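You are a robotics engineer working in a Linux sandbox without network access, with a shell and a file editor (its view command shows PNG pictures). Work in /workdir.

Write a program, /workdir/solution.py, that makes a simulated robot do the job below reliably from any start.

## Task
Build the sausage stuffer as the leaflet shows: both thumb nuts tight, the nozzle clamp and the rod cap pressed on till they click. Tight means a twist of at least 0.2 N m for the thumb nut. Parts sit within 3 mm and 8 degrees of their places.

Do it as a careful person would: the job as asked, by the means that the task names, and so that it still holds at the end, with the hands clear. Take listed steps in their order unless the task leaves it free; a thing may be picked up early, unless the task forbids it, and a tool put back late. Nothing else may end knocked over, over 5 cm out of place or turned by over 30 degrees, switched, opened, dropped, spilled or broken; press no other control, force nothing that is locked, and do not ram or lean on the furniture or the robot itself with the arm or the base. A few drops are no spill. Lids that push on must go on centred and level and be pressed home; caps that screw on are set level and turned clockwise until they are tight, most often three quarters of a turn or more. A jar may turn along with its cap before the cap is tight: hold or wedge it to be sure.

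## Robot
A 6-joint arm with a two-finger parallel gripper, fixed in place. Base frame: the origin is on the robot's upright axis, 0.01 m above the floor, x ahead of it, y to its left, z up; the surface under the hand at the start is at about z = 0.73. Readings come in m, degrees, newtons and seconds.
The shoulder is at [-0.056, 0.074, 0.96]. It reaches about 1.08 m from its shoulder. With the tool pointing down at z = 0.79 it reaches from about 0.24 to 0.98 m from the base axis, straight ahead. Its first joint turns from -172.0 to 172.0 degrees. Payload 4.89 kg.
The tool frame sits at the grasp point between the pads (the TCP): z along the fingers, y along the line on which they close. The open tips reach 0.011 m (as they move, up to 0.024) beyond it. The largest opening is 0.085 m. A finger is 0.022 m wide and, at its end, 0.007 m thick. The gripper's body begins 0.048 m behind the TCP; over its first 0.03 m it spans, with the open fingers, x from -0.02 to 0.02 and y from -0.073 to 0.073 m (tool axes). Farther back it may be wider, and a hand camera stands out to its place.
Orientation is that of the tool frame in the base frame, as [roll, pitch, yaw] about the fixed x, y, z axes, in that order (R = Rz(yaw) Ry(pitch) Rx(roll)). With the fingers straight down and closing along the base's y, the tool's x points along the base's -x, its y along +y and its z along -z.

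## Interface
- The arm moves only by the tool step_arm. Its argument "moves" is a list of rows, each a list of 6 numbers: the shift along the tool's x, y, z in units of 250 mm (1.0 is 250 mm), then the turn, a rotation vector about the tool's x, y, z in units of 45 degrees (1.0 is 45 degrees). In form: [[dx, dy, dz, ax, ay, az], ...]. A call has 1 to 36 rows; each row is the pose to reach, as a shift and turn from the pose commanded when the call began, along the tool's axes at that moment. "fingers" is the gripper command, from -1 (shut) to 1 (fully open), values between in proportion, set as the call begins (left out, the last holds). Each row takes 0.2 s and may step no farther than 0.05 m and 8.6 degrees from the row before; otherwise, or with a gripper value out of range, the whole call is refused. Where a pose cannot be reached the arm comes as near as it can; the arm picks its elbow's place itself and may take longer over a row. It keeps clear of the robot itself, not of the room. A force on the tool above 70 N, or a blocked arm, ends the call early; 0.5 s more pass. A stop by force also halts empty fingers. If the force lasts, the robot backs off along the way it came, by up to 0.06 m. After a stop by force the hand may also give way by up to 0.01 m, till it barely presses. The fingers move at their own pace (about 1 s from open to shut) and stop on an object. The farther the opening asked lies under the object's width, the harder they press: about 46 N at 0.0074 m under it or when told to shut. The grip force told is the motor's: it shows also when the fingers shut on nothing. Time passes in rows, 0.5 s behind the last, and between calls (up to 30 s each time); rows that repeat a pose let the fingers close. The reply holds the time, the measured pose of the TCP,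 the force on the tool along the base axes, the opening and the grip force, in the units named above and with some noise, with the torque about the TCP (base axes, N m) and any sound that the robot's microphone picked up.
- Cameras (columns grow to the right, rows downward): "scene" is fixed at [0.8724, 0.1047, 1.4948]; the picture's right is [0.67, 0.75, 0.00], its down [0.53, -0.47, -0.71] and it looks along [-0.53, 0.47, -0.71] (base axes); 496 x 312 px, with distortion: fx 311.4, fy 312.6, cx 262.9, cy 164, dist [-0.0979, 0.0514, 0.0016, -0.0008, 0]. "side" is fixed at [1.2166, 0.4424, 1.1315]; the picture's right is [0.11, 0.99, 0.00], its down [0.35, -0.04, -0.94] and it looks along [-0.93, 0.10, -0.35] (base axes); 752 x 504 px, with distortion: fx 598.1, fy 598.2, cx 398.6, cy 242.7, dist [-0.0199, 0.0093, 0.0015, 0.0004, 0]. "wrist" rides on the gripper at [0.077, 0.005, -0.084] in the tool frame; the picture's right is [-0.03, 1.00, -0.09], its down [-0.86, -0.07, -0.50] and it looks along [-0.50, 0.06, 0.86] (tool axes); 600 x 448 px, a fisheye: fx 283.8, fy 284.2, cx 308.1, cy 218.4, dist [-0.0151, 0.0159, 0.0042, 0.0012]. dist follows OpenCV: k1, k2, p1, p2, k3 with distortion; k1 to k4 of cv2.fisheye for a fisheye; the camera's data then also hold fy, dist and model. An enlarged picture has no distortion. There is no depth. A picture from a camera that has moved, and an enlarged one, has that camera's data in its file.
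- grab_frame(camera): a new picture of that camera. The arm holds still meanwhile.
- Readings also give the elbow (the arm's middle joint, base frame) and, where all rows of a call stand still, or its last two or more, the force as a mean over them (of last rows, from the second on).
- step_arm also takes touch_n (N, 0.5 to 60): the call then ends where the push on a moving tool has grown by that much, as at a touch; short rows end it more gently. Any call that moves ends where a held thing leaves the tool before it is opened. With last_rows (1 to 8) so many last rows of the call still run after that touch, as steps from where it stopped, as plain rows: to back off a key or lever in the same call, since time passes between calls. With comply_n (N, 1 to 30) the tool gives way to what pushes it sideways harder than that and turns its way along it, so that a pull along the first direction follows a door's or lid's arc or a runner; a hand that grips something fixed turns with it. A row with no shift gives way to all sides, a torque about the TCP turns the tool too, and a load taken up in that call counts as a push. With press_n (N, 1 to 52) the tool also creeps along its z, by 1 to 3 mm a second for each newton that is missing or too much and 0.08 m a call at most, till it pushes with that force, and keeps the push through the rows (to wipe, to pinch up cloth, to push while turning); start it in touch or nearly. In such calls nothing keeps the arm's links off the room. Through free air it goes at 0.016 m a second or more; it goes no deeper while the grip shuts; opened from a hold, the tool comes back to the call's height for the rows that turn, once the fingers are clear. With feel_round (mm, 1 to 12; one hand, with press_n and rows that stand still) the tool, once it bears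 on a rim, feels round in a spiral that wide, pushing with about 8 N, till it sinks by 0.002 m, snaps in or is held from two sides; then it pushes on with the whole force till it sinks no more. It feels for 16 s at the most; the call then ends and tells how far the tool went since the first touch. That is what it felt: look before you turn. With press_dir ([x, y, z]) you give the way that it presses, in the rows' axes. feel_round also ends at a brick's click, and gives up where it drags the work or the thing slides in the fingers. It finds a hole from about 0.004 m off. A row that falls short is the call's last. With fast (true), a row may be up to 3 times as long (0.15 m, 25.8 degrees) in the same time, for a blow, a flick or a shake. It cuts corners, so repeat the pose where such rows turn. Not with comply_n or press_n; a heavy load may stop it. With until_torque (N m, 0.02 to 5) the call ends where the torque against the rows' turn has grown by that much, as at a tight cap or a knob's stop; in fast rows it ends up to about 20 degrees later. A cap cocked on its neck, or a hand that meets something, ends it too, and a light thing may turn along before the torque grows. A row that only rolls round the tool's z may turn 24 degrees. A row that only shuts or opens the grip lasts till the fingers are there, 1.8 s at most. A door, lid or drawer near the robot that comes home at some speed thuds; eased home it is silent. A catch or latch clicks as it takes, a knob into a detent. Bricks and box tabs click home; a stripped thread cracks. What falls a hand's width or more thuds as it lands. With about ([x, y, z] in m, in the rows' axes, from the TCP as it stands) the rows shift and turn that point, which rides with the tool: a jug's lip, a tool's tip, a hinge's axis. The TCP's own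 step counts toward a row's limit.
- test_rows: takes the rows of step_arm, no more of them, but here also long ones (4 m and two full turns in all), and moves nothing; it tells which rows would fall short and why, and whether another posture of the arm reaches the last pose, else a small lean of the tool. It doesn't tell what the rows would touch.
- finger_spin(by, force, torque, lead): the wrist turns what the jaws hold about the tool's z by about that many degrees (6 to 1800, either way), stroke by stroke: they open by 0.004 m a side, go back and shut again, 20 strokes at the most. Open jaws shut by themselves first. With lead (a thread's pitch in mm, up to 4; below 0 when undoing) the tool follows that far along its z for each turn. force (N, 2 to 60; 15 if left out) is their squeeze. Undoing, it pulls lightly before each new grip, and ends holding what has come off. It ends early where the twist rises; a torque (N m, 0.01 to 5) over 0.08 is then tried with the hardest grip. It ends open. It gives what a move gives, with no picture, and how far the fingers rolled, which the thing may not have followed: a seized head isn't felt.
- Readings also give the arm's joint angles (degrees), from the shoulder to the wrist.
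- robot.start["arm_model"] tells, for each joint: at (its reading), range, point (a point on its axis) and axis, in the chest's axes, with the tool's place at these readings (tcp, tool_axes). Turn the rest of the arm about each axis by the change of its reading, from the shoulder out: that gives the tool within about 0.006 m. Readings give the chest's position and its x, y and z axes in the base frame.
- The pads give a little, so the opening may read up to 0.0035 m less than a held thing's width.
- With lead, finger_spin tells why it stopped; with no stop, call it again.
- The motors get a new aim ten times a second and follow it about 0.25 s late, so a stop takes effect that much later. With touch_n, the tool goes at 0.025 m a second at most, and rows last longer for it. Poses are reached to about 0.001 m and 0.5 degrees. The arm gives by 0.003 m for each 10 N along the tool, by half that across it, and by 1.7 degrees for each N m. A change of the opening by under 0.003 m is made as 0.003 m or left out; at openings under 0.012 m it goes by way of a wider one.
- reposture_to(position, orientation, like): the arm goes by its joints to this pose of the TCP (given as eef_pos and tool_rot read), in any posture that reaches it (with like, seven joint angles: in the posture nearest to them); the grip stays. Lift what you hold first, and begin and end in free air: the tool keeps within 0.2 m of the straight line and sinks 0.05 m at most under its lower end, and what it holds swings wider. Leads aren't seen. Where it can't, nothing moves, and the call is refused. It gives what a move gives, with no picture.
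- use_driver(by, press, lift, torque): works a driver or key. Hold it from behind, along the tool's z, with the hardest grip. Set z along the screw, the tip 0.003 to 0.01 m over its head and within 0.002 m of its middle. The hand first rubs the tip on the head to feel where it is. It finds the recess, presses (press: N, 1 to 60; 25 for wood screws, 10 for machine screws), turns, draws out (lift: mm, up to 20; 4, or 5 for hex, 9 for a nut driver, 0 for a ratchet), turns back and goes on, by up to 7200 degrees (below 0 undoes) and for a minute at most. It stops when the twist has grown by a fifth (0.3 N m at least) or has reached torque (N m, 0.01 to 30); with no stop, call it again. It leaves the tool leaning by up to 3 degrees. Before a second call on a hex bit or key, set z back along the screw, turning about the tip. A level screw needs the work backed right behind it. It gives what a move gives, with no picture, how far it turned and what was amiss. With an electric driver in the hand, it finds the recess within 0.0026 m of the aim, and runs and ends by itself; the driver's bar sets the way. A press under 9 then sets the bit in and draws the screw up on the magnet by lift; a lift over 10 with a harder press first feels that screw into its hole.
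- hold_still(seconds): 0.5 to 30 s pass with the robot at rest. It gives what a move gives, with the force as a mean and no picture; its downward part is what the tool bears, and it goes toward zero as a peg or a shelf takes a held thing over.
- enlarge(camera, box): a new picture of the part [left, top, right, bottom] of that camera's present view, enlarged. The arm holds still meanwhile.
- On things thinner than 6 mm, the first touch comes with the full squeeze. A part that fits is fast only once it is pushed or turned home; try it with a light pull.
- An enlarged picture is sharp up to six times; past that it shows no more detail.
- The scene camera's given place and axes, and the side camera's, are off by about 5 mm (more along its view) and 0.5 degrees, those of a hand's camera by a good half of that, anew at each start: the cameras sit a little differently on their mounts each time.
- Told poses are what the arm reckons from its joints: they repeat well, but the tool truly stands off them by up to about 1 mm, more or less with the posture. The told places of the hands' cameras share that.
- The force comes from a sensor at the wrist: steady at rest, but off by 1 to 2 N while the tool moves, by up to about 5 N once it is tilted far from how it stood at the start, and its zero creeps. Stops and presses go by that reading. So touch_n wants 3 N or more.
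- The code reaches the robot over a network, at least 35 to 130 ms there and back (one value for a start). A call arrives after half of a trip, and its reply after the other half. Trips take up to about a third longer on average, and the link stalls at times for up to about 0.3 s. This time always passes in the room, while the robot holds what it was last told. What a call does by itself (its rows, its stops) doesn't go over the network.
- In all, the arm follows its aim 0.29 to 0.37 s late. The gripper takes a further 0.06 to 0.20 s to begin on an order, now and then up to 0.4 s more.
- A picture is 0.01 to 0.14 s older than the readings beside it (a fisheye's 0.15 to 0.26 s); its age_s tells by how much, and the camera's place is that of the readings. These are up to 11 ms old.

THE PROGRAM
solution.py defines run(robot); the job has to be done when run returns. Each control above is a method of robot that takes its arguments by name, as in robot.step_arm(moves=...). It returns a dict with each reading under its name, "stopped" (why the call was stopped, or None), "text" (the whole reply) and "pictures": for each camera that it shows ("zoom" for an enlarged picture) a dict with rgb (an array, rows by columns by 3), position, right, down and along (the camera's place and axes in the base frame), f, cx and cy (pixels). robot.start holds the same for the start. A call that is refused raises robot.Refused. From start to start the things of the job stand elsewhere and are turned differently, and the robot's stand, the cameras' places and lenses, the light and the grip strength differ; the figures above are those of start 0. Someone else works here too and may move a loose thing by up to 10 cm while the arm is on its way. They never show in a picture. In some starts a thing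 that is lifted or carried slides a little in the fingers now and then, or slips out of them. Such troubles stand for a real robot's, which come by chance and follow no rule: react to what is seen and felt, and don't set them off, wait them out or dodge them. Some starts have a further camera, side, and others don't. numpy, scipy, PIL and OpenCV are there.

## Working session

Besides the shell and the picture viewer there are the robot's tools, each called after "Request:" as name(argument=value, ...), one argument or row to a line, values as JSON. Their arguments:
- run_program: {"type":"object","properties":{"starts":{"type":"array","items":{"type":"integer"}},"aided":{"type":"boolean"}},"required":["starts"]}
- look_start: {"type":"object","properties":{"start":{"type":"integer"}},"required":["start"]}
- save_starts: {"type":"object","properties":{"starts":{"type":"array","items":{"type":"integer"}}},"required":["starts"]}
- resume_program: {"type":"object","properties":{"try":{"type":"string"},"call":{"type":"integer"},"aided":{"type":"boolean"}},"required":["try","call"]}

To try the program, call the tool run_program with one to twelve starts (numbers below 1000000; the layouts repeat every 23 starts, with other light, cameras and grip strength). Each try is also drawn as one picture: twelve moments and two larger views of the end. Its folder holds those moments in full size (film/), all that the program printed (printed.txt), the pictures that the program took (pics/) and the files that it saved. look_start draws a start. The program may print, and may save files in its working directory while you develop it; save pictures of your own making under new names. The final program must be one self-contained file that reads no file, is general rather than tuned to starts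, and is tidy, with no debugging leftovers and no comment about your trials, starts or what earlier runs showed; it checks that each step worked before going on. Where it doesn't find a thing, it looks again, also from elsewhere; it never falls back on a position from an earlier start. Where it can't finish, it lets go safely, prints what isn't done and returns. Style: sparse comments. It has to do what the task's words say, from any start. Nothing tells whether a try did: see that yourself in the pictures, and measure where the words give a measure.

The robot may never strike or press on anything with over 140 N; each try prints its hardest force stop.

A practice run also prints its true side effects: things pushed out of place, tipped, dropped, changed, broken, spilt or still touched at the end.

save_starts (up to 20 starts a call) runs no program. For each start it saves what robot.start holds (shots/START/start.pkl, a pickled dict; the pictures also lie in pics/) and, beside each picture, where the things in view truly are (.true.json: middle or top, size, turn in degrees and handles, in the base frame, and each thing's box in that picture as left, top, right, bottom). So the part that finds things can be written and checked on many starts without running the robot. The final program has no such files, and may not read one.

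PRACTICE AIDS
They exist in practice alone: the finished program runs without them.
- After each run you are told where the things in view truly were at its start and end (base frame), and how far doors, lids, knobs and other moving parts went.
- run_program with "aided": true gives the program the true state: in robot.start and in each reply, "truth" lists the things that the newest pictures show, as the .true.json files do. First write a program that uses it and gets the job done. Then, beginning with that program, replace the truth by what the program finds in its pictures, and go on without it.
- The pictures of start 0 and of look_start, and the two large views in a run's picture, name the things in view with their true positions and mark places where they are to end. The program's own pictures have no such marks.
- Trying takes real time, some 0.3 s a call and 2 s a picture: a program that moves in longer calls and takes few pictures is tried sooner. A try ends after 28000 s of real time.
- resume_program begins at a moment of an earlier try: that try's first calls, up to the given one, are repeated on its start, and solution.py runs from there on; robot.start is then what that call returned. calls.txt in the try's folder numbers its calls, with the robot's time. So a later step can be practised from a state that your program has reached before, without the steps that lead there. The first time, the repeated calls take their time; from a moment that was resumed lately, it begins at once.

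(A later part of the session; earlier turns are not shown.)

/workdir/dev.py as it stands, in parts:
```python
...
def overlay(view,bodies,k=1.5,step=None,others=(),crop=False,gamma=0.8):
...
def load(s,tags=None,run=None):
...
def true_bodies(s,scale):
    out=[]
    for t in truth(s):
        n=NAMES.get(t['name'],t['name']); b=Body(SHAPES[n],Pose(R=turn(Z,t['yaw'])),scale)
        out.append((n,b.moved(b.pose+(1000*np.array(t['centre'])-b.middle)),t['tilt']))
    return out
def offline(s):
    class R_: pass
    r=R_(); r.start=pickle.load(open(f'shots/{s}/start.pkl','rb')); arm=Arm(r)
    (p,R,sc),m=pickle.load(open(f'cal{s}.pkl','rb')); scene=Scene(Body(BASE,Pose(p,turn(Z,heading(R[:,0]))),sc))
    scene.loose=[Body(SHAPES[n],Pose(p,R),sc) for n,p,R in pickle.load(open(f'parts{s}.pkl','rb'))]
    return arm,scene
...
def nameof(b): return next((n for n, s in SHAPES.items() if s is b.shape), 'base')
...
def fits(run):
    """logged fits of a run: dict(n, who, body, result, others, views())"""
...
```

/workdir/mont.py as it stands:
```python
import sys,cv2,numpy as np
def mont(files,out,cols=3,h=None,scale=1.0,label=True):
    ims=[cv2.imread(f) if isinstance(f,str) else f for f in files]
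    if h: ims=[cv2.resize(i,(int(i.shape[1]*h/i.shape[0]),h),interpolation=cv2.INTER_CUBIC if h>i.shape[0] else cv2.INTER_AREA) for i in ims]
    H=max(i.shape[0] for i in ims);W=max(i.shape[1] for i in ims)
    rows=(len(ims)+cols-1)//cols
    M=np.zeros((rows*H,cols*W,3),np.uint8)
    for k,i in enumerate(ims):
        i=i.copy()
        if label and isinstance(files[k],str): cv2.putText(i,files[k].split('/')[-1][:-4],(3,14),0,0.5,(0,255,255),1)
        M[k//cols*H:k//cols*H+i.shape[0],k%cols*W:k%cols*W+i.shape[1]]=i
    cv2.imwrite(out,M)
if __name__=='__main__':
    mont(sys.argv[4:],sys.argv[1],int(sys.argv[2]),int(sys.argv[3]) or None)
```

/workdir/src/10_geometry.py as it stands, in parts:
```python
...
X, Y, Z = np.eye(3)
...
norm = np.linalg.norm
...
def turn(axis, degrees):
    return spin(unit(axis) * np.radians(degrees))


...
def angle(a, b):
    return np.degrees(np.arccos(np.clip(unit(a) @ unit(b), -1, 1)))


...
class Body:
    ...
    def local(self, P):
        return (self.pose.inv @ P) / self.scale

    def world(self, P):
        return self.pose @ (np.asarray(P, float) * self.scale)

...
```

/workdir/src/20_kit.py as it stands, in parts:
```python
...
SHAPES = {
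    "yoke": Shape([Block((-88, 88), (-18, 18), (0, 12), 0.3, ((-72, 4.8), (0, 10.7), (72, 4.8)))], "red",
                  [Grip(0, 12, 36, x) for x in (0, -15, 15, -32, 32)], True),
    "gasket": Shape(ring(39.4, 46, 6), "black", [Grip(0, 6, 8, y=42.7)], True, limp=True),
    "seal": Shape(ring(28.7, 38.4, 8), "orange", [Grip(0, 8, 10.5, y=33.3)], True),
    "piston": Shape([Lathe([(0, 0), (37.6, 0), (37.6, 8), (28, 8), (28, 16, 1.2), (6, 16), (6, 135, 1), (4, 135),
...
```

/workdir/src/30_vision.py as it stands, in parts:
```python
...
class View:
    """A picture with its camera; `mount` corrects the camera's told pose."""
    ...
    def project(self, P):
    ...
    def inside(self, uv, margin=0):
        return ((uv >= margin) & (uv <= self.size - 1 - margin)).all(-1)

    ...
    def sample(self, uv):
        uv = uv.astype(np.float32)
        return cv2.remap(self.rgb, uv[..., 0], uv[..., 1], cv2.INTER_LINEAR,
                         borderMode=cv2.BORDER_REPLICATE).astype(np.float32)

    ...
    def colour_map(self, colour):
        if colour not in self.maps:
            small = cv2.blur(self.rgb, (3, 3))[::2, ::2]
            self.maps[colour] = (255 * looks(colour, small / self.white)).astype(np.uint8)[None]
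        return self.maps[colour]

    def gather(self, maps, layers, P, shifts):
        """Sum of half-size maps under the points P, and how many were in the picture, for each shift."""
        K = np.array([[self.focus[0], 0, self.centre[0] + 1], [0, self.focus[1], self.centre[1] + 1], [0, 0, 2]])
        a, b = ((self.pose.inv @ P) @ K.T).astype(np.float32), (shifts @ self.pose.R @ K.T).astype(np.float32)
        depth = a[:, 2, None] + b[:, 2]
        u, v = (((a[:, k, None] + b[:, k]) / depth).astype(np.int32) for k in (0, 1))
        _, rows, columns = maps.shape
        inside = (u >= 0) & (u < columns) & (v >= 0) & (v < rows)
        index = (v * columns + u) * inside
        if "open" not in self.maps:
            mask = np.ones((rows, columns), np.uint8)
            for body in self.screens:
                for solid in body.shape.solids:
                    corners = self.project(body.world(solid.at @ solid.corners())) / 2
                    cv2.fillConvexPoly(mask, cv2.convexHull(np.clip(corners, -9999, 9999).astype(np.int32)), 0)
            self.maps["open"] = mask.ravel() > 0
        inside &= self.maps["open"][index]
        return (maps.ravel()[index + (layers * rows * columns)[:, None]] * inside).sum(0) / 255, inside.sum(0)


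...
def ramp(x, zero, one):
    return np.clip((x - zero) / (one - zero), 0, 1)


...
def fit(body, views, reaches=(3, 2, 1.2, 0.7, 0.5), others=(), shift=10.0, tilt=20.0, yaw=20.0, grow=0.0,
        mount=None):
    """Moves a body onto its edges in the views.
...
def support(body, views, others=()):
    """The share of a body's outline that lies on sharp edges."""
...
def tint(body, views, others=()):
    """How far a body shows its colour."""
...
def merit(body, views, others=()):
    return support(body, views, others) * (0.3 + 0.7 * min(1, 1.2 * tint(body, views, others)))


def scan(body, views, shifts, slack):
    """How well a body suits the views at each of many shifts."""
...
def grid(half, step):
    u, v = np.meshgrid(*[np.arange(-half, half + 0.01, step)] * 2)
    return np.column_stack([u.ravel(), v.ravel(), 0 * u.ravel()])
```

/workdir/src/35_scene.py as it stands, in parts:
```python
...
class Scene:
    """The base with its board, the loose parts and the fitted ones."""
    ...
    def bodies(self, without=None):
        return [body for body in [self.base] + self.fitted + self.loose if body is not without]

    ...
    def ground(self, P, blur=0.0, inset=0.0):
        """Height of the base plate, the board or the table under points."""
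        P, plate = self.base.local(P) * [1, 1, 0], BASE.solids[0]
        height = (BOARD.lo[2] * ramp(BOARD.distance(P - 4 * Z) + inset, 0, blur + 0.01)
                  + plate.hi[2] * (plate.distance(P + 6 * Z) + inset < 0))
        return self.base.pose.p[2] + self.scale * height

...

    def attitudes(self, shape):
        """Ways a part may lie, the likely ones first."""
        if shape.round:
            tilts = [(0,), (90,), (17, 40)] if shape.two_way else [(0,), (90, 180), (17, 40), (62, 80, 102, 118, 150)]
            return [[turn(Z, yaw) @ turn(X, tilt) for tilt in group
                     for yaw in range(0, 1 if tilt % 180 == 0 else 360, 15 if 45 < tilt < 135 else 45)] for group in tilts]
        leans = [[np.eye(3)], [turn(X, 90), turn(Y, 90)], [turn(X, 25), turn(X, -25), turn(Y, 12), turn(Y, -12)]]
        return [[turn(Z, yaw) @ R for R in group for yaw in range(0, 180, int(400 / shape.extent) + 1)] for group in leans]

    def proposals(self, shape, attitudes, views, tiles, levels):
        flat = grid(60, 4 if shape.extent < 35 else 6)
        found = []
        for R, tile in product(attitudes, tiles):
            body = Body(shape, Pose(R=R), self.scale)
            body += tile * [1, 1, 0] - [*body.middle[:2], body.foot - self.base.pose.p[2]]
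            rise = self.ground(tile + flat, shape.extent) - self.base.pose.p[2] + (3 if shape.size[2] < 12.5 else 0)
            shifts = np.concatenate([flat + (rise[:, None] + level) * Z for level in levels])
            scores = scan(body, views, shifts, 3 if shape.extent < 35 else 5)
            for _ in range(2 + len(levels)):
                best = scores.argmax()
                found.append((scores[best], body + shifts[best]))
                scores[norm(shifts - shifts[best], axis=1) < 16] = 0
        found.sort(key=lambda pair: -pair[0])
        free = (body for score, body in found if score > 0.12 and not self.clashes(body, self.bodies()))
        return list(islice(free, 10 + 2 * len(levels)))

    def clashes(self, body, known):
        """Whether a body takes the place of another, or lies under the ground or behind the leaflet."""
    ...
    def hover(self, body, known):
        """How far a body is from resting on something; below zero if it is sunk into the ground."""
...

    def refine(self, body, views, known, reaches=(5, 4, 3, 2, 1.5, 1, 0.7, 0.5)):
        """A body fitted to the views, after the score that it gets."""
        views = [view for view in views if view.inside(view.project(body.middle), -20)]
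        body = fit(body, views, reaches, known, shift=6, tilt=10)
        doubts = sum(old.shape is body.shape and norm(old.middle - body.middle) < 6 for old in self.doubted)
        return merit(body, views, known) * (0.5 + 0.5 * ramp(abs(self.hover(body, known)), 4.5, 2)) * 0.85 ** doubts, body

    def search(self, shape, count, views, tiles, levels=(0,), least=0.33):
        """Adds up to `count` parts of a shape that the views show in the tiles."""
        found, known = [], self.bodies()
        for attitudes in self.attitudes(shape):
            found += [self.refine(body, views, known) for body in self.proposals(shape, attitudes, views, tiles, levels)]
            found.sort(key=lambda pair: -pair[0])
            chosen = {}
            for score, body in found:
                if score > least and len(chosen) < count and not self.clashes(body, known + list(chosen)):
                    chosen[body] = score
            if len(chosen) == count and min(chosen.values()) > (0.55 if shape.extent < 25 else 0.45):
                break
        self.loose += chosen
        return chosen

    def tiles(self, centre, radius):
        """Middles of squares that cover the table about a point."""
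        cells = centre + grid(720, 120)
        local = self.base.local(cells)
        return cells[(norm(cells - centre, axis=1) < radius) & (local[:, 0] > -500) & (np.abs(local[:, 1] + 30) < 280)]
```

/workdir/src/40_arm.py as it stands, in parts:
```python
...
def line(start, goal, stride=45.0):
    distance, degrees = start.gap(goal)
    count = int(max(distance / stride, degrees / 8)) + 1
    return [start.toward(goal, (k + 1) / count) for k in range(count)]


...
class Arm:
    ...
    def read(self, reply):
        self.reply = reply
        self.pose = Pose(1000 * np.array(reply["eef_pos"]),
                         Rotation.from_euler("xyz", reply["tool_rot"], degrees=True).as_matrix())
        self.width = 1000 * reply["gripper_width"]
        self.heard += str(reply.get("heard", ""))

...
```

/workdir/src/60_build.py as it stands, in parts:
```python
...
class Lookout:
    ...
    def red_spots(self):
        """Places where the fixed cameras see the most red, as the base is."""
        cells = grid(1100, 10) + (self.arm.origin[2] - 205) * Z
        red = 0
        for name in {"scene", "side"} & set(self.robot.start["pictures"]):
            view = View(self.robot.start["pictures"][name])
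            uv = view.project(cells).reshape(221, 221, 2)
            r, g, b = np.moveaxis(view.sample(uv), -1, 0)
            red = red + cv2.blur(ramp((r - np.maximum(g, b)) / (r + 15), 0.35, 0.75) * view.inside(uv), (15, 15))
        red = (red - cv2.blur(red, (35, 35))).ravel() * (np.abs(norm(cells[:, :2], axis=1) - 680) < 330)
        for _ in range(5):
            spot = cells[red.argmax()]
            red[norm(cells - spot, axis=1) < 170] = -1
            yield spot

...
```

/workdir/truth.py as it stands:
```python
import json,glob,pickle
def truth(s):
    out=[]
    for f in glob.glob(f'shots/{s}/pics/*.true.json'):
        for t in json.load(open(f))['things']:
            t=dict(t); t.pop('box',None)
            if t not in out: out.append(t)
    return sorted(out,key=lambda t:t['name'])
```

View /workdir/v/a.png

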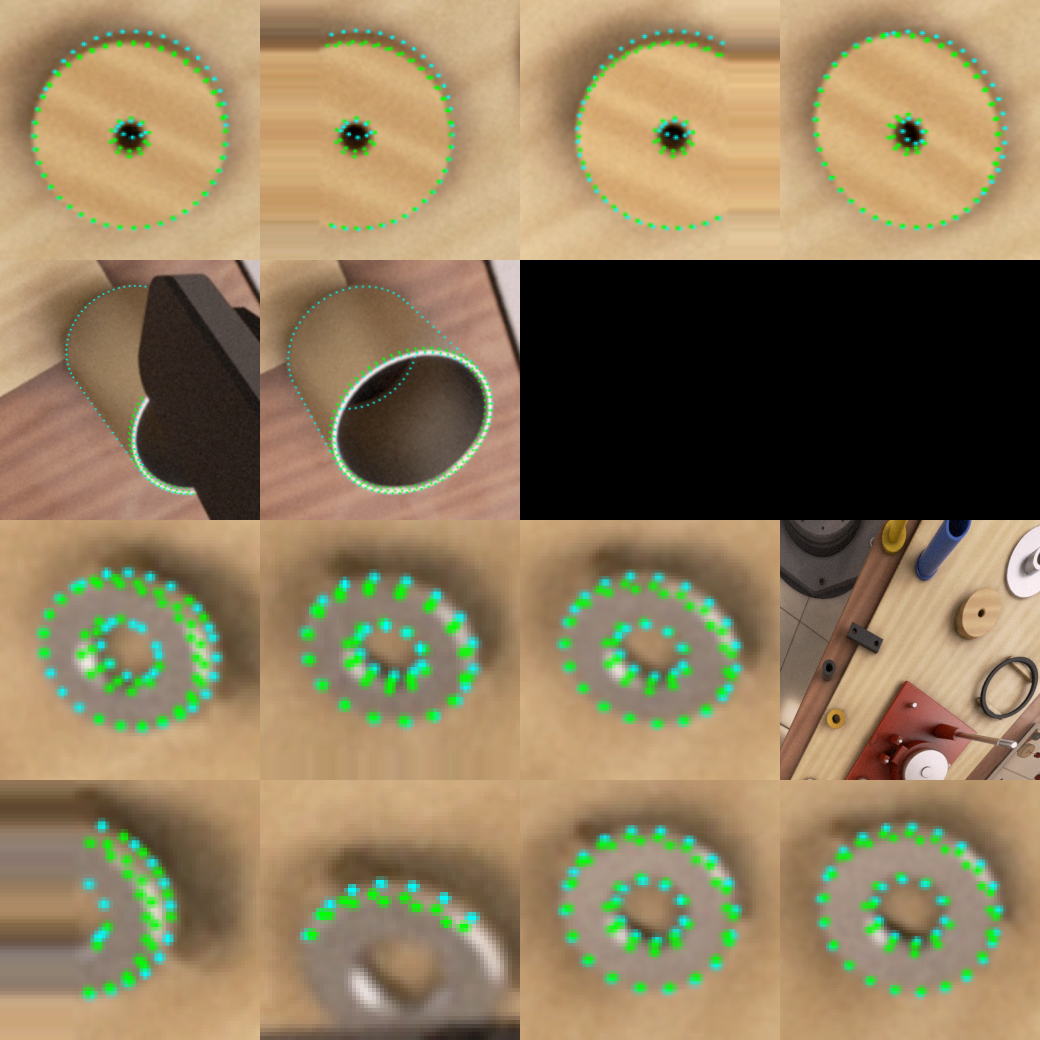

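```bash
cd /workdir && export OMP_NUM_THREADS=1 OPENBLAS_NUM_THREADS=1; cat > t.py <<'E'
from dev import *
F=fits('016_start1'); 
last=None
for i,e in enumerate(F):
    if e['who']=='search' and e['n']!=last: print(i,e['n'],nameof(e['body']),end=' | '); last=e['n']
print()
e=F[16]; V=e['views'](); base=e['others'][0]; sc=Scene(base)
for n,b,t in true_bodies(1,base.scale):
    if n in('palm grip','washer','barrel'):
        sc.loose=[o for o in e['others'][1:] if nameof(o)!=n]
        for lv in ([0],[-3,4.5]):
            t0=time.time(); P=sc.proposals(b.shape,[np.eye(3)],V,sc.tiles(base.world([0,-40,0]),620),lv)
            print(n,lv,'%.1fs'%(time.time()-t0),'true %.2f'%scan(b,V,np.zeros((1,3)),3 if b.extent<35 else 5)[0],' '.join('%.2f(%d,%d)%s'%(scan(p,V,np.zeros((1,3)),3 if b.extent<35 else 5)[0],*base.local(p.middle)[:2],'*'*int(norm(p.middle-b.middle)<8)) for p in P))
E
python3 t.py
```

```text
0 54 yoke | 30 178 barrel | 47 266 piston | 57 331 piston | 67 396 piston | 76 455 piston | 78 488 piston | 80 540 piston | 83 592 piston | 85 643 piston | 
palm grip [0] 2.7s true 0.69 0.66(-222,-62)* 0.51(284,54) 0.38(-181,46) 0.32(-189,46) 0.31(301,59) 0.30(288,71) 0.29(-164,55) 0.26(-181,71) 0.19(167,-30) 0.27(-189,63) 0.21(173,-172) 0.24(152,-172)
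palm grip [-3, 4.5] 0.9s true 0.69 0.65(-222,-62)* 0.51(284,59) 0.39(-181,46) 0.33(301,59) 0.36(276,46) 0.34(292,46) 0.33(-189,42) 0.30(-164,55) 0.27(-181,71) 0.30(-193,58) 0.19(167,-30) 0.26(-189,59) 0.25(152,-172) 0.23(145,137)
barrel [0] 1.4s true 0.51 0.54(-341,145)* 0.53(10,218) 0.52(-84,211) 0.54(-341,145)* 0.49(161,219) 0.49(-8,218) 0.51(12,-20) 0.40(60,224) 0.51(224,220) 0.44(129,219) 0.45(-65,211) 0.41(18,-2)
barrel [-3, 4.5] 0.7s true 0.51 0.55(-341,145) 0.54(10,211) 0.53(-90,211) 0.55(-341,139)* 0.53(-77,223) 0.50(-8,211) 0.49(161,213) 0.48(-71,204) 0.52(224,220) 0.47(168,169) 0.43(129,213) 0.50(211,207) 0.43(175,81) 0.45(-64,123)
washer [0] 0.6s true 0.80 0.66(189,-164) 0.66(189,-164) 0.66(135,-164)* 0.35(-26,56) 0.34(24,52) 0.32(-441,31) 0.23(-291,-252) 0.20(-308,-252) 0.22(-275,-252) 0.17(-436,18) 0.18(-300,-206) 0.16(-312,-252)
washer [-3, 4.5] 0.7s true 0.80 0.72(189,-164) 0.72(189,-164) 0.72(135,-164)* 0.46(-300,-185) 0.39(-26,56) 0.35(20,56) 0.32(-441,31) 0.25(28,44) 0.21(-318,-55) 0.23(-291,-252) 0.22(-306,-59) 0.19(-308,-252) 0.19(-292,-172) 0.20(-275,-252)
washer [0] 0.6s true 0.80 0.66(189,-164)* 0.66(189,-164)* 0.66(135,-164) 0.35(-26,56) 0.34(24,52) 0.32(-441,31) 0.23(-291,-252) 0.20(-308,-252) 0.22(-275,-252) 0.17(-436,18) 0.18(-300,-206) 0.16(-312,-252)
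washer [-3, 4.5] 0.7s true 0.80 0.72(189,-164)* 0.72(189,-164)* 0.72(135,-164) 0.46(-300,-185) 0.39(-26,56) 0.35(20,56) 0.32(-441,31) 0.25(28,44) 0.21(-318,-55) 0.23(-291,-252) 0.22(-306,-59) 0.19(-308,-252) 0.19(-292,-172) 0.20(-275,-252)
```

```bash
cd /workdir && export OMP_NUM_THREADS=1 OPENBLAS_NUM_THREADS=1; cat > t.py <<'E'
from dev import *
F=fits('016_start1'); ims=[]
e=F[16]; V=e['views'](); base=e['others'][0]; sc=Scene(base)
for n,b,t in true_bodies(1,base.scale):
    if n in('palm grip','washer','barrel'):
        sc.loose=[o for o in e['others'][1:] if nameof(o)!=n]
        for p in sc.proposals(b.shape,[np.eye(3)],V,sc.tiles(base.world([0,-40,0]),620),[0]):
            if norm(p.middle-b.middle)<10:
                s,r=sc.refine(p,V,sc.bodies()); vs=[v for v in V if v.inside(v.project(r.middle),-20)]
                s2,r2=sc.refine(r,V,sc.bodies())
                print(n,(p.middle-b.middle).round(1),'score %.2f sup %.2f tint %.2f hover %.1f'%(s,support(r,vs,sc.bodies()),tint(r,vs,sc.bodies()),sc.hover(r,sc.bodies())),(r.middle-b.middle).round(1),round(angle(r.pose.axis,Z)),sc.clashes(r,sc.bodies()),'again %.2f'%s2,round(angle(r2.pose.axis,Z)))
E
python3 t.py
```

```text
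palm grip [ 2.6  0.7 -0.4] score 0.39 sup 0.40 tint 0.98 hover -2.1 [ 1.4  0.9 -0.3] 5 False again 0.47 0
barrel [-0.4  7.7 -0.1] score 0.24 sup 0.48 tint 0.88 hover -10.5 [ 0.3  9.3 -8.2] 4 False again 0.63 7
barrel [-0.4  7.7 -0.1] score 0.24 sup 0.48 tint 0.88 hover -10.5 [ 0.3  9.3 -8.2] 4 False again 0.63 7
washer [ 0.6 -2.3 -4.5] score 0.36 sup 0.40 tint 0.83 hover 2.5 [ 0.  -0.9 -3.1] 8 False again 0.57 10
washer [ 0.6 -1.3 -4.5] score 0.60 sup 0.60 tint 0.94 hover 0.0 [0.6 0.3 0.3] 7 False again 0.64 5
washer [ 0.6 -1.3 -4.5] score 0.60 sup 0.60 tint 0.94 hover 0.0 [0.6 0.3 0.3] 7 False again 0.64 5
```

```bash
cd /workdir && export OMP_NUM_THREADS=1 OPENBLAS_NUM_THREADS=1; cat > ed.py <<'E'
def sub(f, old, new):
    p = f'/workdir/src/{f}.py' if not f.endswith('.py') else '/workdir/' + f
    s = open(p).read(); assert s.count(old) == 1, (f, s.count(old), old[:70]); open(p, 'w').write(s.replace(old, new))
def between(f, start, end, new):
    p = f'/workdir/src/{f}.py' if not f.endswith('.py') else '/workdir/' + f
    s = open(p).read(); assert s.count(start) == 1, (f, s.count(start), start); i = s.index(start); j = s.index(end, i + 1) if end else len(s)
    open(p, 'w').write(s[:i] + new + s[j:])
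E
cp -r src src_016; cat > t.py <<'E'
from ed import *
sub('30_vision','depth = a[:, 2, None] + b[:, 2]','depth = np.maximum(a[:, 2, None] + b[:, 2], 1)')
between('35_scene','    def attitudes(self','    def proposals(','''    def attitudes(self, shape):
        """Groups of ways in which a part may lie, the likely ones first."""
        step = min(25, 570 / shape.extent)
        if not shape.round:
            leans = [[np.eye(3)], [turn(X, 90), turn(Y, 90)]] + [
                [turn(X, 25 * i) @ turn(Y, step * j) for i, j in ((k, 0), (-k, 0), (0, k), (0, -k))] for k in range(1, 6)]
            return [[turn(Z, yaw) @ R for R in group for yaw in np.arange(0, 180, 0.8 * step)] for group in leans]
        hull = cv2.convexHull(shape.solids[0].plain.astype(np.float32))[:, 0]
        rests = {round(angle(-X[:2], a - b)) for a, b in zip(hull, np.roll(hull, -1, 0))
                 if b[1] >= a[1] and norm(b - a) > shape.extent / 5 - 3}
        tilts = np.linspace(0, 90 if shape.two_way else 180, round((90 if shape.two_way else 180) / step) + 1)
        off = np.round(np.abs(tilts[:, None] - list(rests)).min(1) / step)
        groups = [[0], [tilt for tilt in rests if 0 < tilt <= tilts[-1]]] + [tilts[off == k] for k in range(1, 6)]
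        return [[turn(Z, yaw) @ turn(X, tilt) for tilt in group
                 for yaw in np.linspace(0, 360, int(360 / step * np.sin(np.radians(tilt))) + 1, endpoint=False)]
                for group in groups]

    def shows_colour(self, shape, views, tile, levels):
        """Whether the views agree on something of a part's colour in a tile."""
        flat = grid(60 + shape.extent // 8 * 4, 4)
        P = tile * [1, 1, 0] + flat + self.ground(tile + flat)[:, None] * Z
        P = np.concatenate([P + height * Z for height in np.arange(3, max(levels) + 30, 8)])
        found, seen = np.sum([view.gather(view.colour_map(shape.colour), np.zeros(1, int), np.zeros((1, 3)), P)
                              for view in views], axis=0)
        return (found / (seen + 0.2)).max() > 0.4

''')
sub('35_scene','else 1\n','else 2.5\n')
between('35_scene','    def refine(self','    def tiles(','''    def refine(self, body, views, known, reaches=(5, 4, 3, 2, 1.5, 1, 0.7, 0.5)):
        """A body fitted to the views, after the score that it gets."""
        views, best = [view for view in views if view.inside(view.project(body.middle), -20)], 0
        for _ in range(4):
            seen = fit(body, views, reaches, known, shift=6, tilt=10)
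            gain = merit(seen, views, known) - best
            if gain > 0:
                best, body = best + gain, seen
            if gain < 0.02 or best < 0.2:
                break
        doubts = sum(old.shape is body.shape and norm(old.middle - body.middle) < 6 for old in self.doubted)
        return best * (0.5 + 0.5 * ramp(abs(self.hover(body, known)), 4.5, 2)) * 0.85 ** doubts, body

    def search(self, shape, count, views, tiles, levels=(0,), least=0.33, depth=4):
        """Adds up to `count` parts of a shape that the views show in the tiles; returns their scores."""
        found, known = [], self.bodies()
        tiles = [tile for tile in tiles if views and self.shows_colour(shape, views, tile, levels)]
        for attitudes in self.attitudes(shape)[:depth]:
            found += [self.refine(body, views, known) for body in self.proposals(shape, attitudes, views, tiles, levels)]
            found.sort(key=lambda pair: -pair[0])
            chosen = {}
            for score, body in found:
                if score > least and len(chosen) < count and not self.clashes(body, known + list(chosen)):
                    chosen[body] = score
            if len(chosen) == count and min(chosen.values()) > (0.55 if shape.extent < 25 else 0.45):
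                break
        self.loose += chosen
        return chosen

''')
E
python3 t.py; cat > t2.py <<'E'
from dev import *
F=fits('016_start1'); e=F[47]; V=e['views'](); base=e['others'][0]; sc=Scene(base)
for n,s in SHAPES.items():
    A=sc.attitudes(s); T=sc.tiles(base.world([0,-40,0]),620); t=time.time()
    print(n,[(sorted({round(angle(R[:,2],Z)) for R in g}),len(g)) for g in A[:4]],sum(map(len,A)),'tiles',sum(sc.shows_colour(s,V,t,[0]) for t in T),'%.1f'%(time.time()-t))
sc.loose=e['others'][1:]; t=time.time()
r=sc.search(SHAPES['piston'],1,V,sc.tiles(base.world([0,-40,0]),620)); print([(v,base.local(b.middle),angle(b.pose.axis,Z)) for b,v in r.items()],time.time()-t)
E
python3 t2.py
```

```text
yoke [([0], 35), ([90], 70), ([6, 25], 140), ([13, 50], 140)] 805 tiles 13 0.0
gasket [([0], 1), ([], 0), ([13], 7), ([26], 13)] 90 tiles 9 0.0
seal [([0], 1), ([90], 25), ([15, 75], 31), ([30, 60], 35)] 110 tiles 17 0.0
piston [([0], 1), ([102], 56), ([6, 96, 109], 118), ([13, 90, 116], 122)] 673 tiles 14 0.0
barrel [([0], 1), ([90], 41), ([81], 40), ([72], 39)] 219 tiles 17 0.0
disc [([0], 1), ([149, 180], 14), ([15, 135, 165], 31), ([30, 120], 33)] 187 tiles 13 0.0
blue nozzle [([0], 1), ([92], 28), ([77, 103], 54), ([64, 116], 50)] 235 tiles 2 0.0
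white nozzle [([0], 1), ([94], 28), ([13, 77, 103], 61), ([26, 64, 116], 62)] 242 tiles 14 0.0
yellow nozzle [([0], 1), ([96], 27), ([13, 77, 103, 116], 86), ([26, 64, 129], 59)] 248 tiles 7 0.0
palm grip [([0], 1), ([90], 19), ([18, 72], 24), ([36, 54], 27)] 71 tiles 17 0.0
sleeve [([0], 1), ([90], 25), ([15, 75], 31), ([30, 60], 35)] 110 tiles 9 0.0
clamp [([0], 11), ([90], 22), ([21, 25], 44), ([41, 50], 44)] 253 tiles 9 0.0
buffer [([0], 1), ([90], 15), ([23, 67], 20), ([45], 11)] 47 tiles 2 0.0
bush [([0], 1), ([61, 90, 180], 29), ([26, 77, 103, 154], 44), ([129], 12)] 86 tiles 6 0.0
nut [([0], 1), ([41, 90, 180], 26), ([26, 77, 103, 154], 44), ([129], 12)] 83 tiles 8 0.0
cap [([0], 1), ([90, 107, 144, 180], 39), ([26, 77, 129], 34), ([51], 12)] 86 tiles 9 0.0
washer [([0], 1), ([90], 15), ([23, 67], 20), ([45], 11)] 47 tiles 12 0.0
[(np.float64(0.5292701469828964), array([171.07,  75.3 ,  82.01]), np.float64(0.37859300442994526))] 1.1578950881958008
```

```bash
cd /workdir && export OMP_NUM_THREADS=1 OPENBLAS_NUM_THREADS=1; python3 - <<'E'
from ed import *
sub('35_scene','''        rests = {round(angle(-X[:2], a - b)) for a, b in zip(hull, np.roll(hull, -1, 0))
                 if b[1] >= a[1] and norm(b - a) > shape.extent / 5 - 3}''','''        rests = {0} | {round(angle(-X[:2], a - b)) for a, b in zip(hull, np.roll(hull, -1, 0))
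                       if b[1] >= a[1] and norm(b - a) > shape.extent / 5 - 3}''')
E
grep -n "SEARCH piston\|STEP\|trying" runs/016_start1/log.txt | cut -c1-120; cat > t2.py <<'E'
from dev import *
F=fits('016_start1')
for i in (67,76,78,80,83,85):
    e=F[i]; V=e['views'](); base=e['others'][0]; sc=Scene(base); sc.fitted=e['others'][1:4]
    sc.loose=e['others'][4:]; t=time.time()
    r=sc.search(SHAPES['piston'],1,V,sc.tiles(base.world([0,-40,0]),620)); print(i,len(V),[(round(v,2),base.local(b.middle),round(angle(b.pose.axis,Z))) for b,v in r.items()],round(time.time()-t))
E
python3 t2.py
```

```text
19:SEARCH piston 1 26 43 [(0.55, [171.0, 75.0, 83.0], 0)] 4s
33:STEP 0 white nozzle real 239
87:white nozzle: the part does not go in; trying again
162:STEP 1 clamp real 672
201:STEP 2 gasket real 759
224:STEP 3 piston real 818
227:SEARCH piston 1 2 1 [(0.53, [171.0, 75.0, 82.0], 0)] 0s
288:piston: the part does not go in; trying again
298:SEARCH piston 1 2 1 [(0.61, [-164.0, -20.0, 90.0], 18)] 3s
359:piston: the part does not go in; trying again
369:SEARCH piston 1 2 1 [(0.61, [-163.0, -19.0, 90.0], 17)] 3s
424:piston: the part does not go in; trying again
434:SEARCH piston 1 2 1 [(0.11, [-190.0, 23.0, 36.0], 90)] 5s
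443:SEARCH piston 1 26 43 [] 84s
460:SEARCH piston 1 37 43 [] 106s
462:SEARCH piston 1 37 9 [] 281s
478:SEARCH piston 1 37 43 [] 110s
479:SEARCH piston 1 37 9 [] 260s
495:SEARCH piston 1 36 43 [] 124s
497:SEARCH piston 1 36 9 [] 289s
67 2 [(np.float64(0.52), array([-164.07,  -19.34,   89.79]), 16)] 17
76 2 [(np.float64(0.61), array([-89.73,  33.14,  26.52]), 99)] 5
78 26 [] 154
80 37 [(np.float64(0.48), array([-90.03,  33.04,  26.43]), 99)] 51
83 37 [(np.float64(0.49), array([-90.08,  33.08,  26.3 ]), 99)] 55
85 36 [(np.float64(0.55), array([-90.08,  33.27,  26.06]), 99)] 55
```

```bash
cd /workdir && export OMP_NUM_THREADS=1 OPENBLAS_NUM_THREADS=1; cat > t2.py <<'E'
from dev import *
F=fits('016_start1')
e=F[76]; V=e['views'](); base=e['others'][0]; sc=Scene(base); sc.fitted=e['others'][1:4]; sc.loose=e['others'][4:]
T=list(sc.search(SHAPES['piston'],1,V,sc.tiles(base.world([0,-40,0]),620)))[0]
e=F[78]; V=e['views'](); sc.loose=e['others'][4:]
s,r=sc.refine(T,V,sc.bodies()); print('true',s,support(r,V,sc.bodies()),tint(r,V,sc.bodies()),sc.hover(r,sc.bodies()),sc.clashes(r,sc.bodies()),scan(r,V,np.zeros((1,3)),5))
tiles=[t for t in sc.tiles(base.world([0,-40,0]),620) if sc.shows_colour(T.shape,V,t,[0])]
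for g in sc.attitudes(T.shape)[1:3]:
  for p in sc.proposals(T.shape,g,V,tiles,[0]):
    s,r=sc.refine(p,V,sc.bodies()); print('%.2f'%scan(p,V,np.zeros((1,3)),5)[0],(p.middle-T.middle).round(),round(angle(p.pose.axis,T.pose.axis)),'-> %.2f'%s,(r.middle-T.middle).round(),round(angle(r.pose.axis,T.pose.axis)))
vs=[v for v in V if v.inside(v.project(T.middle),20)]
cv2.imwrite('v/a.png',np.hstack([overlay(v,[T],crop=330,others=sc.bodies()) for v in vs[:4]]))
E
python3 t2.py
```

```text
true 0.46010888283403384 0.5224334289882483 0.70576155 0.9202646470447462 False [0.61]
0.43 [ 25. 206. -13.] 41 -> 0.10 [ 23. 206. -16.] 42
0.45 [ 25. 194. -13.] 109 -> 0.16 [ 24. 194. -13.] 110
0.43 [ 25. 206. -13.] 41 -> 0.10 [ 23. 206. -16.] 42
0.42 [ 19. 206. -13.] 47 -> 0.18 [ 18. 205. -12.] 47
0.50 [-23. 170. -13.] 159 -> 0.13 [-23. 170. -13.] 159
0.47 [ -5. 188. -13.] 4 -> 0.07 [ -7. 190. -17.] 7
0.49 [-11. 206. -13.] 60 -> 0.15 [-12. 206. -14.] 59
0.47 [ -5. 206. -13.] 66 -> 0.14 [ -5. 205. -14.] 66
0.40 [  7. 194. -13.] 103 -> 0.15 [  7. 194. -14.] 102
0.43 [133. 200. -13.] 97 -> 0.14 [132. 201. -14.] 97
0.48 [ 97. 194. -13.] 5 -> 0.16 [ 97. 195. -14.] 5
0.40 [ 25. 206. -13.] 34 -> 0.17 [ 25. 206. -15.] 35
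0.50 [103. 188.  -5.] 16 -> 0.14 [103. 187.  -3.] 15
0.49 [103. 188.  -6.] 12 -> 0.16 [104. 187.  -3.] 13
0.46 [ 19. 188.  -6.] 113 -> 0.16 [ 20. 187.  -6.] 112
0.46 [ 19. 200.  -5.] 47 -> 0.13 [ 19. 199.  -3.] 47
0.49 [103. 194.  -5.] 12 -> 0.18 [101. 196.  -6.] 11
0.37 [ 19. 206.  -6.] 44 -> 0.16 [ 19. 208.  -8.] 45
0.45 [-11. 200.  -5.] 60 -> 0.14 [-11. 202.  -7.] 59
0.48 [ 67. 206.  -5.] 23 -> 0.14 [ 67. 207.  -4.] 23
0.54 [115. 206.  -5.] 47 -> 0.17 [114. 203.  -4.] 48
0.51 [-11. 188.  -6.] 119 -> 0.22 [-12. 186.  -6.] 120
0.48 [ -5. 206.  -6.] 63 -> 0.15 [ -5. 206.  -6.] 62
0.41 [133. 200.  -5.] 91 -> 0.12 [133. 199.  -3.] 90
```

View /workdir/v/a.png

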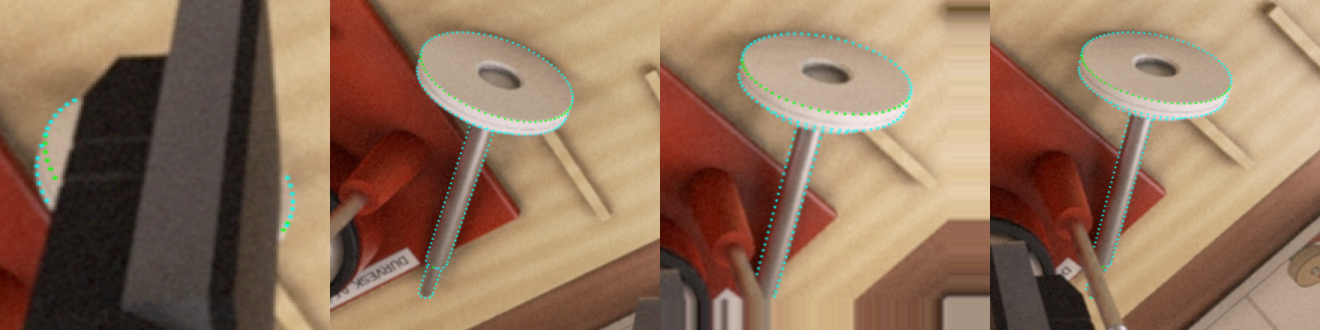

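```bash
cd /workdir && export OMP_NUM_THREADS=1 OPENBLAS_NUM_THREADS=1; cat truth.py; python3 - <<'E'
import json,glob
for f in glob.glob('/workdir/shots/1/pics/*scene*.true.json'):
    d=json.load(open(f)); d=d if isinstance(d,list) else d.get('things',d); print([t['name'] for t in d])
E
cat > t2.py <<'E'
from dev import *
ims=[]
for s in range(8):
    arm,sc=offline(s); v=View(arm.robot.start['pictures']['scene']); b=sc.base
    # top view rectified at the table's level
    xs,ys=np.meshgrid(np.arange(-650,750,2.5),np.arange(480,-330,-2.5)); P=b.world(np.stack([xs,ys,0*xs-9],-1).reshape(-1,3))
    im=(v.sample(v.project(P).reshape(*xs.shape,2))*v.inside(v.project(P)).reshape(*xs.shape,1))[...,::-1].astype('uint8').copy()
    px=lambda x,y:(int((x+650)/2.5),int((480-y)/2.5))
    cv2.line(im,px(-260,135),px(340,135),(0,255,0),1); cv2.rectangle(im,px(-350,-200),px(350,120),(255,255,0),1); cv2.rectangle(im,px(-900,0),px(-470,500),(0,255,0),1); cv2.line(im,px(-900,330),px(900,330),(0,255,0),1)
    cv2.putText(im,'%d s%.2f'%(s,b.scale),(5,20),0,.6,(0,255,255),2); ims.append(im)
cv2.imwrite('v/a.png',np.vstack([np.hstack(ims[i:i+2]) for i in range(0,8,2)]))
E
python3 t2.py
```

```text
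import json,glob,pickle
def truth(s):
    out=[]
    for f in glob.glob(f'shots/{s}/pics/*.true.json'):
        for t in json.load(open(f))['things']:
            t=dict(t); t.pop('box',None)
            if t not in out: out.append(t)
    return sorted(out,key=lambda t:t['name'])
['barrel gasket', 'stuffer piston', 'piston seal', 'piston disc', 'steel barrel', 'spacer sleeve', 'spacer sleeve', 'stuffer yoke', 'guide bush', 'steel washer', 'steel washer', 'rubber buffer', 'palm grip', 'white nozzle', 'yellow nozzle', 'blue nozzle']
```

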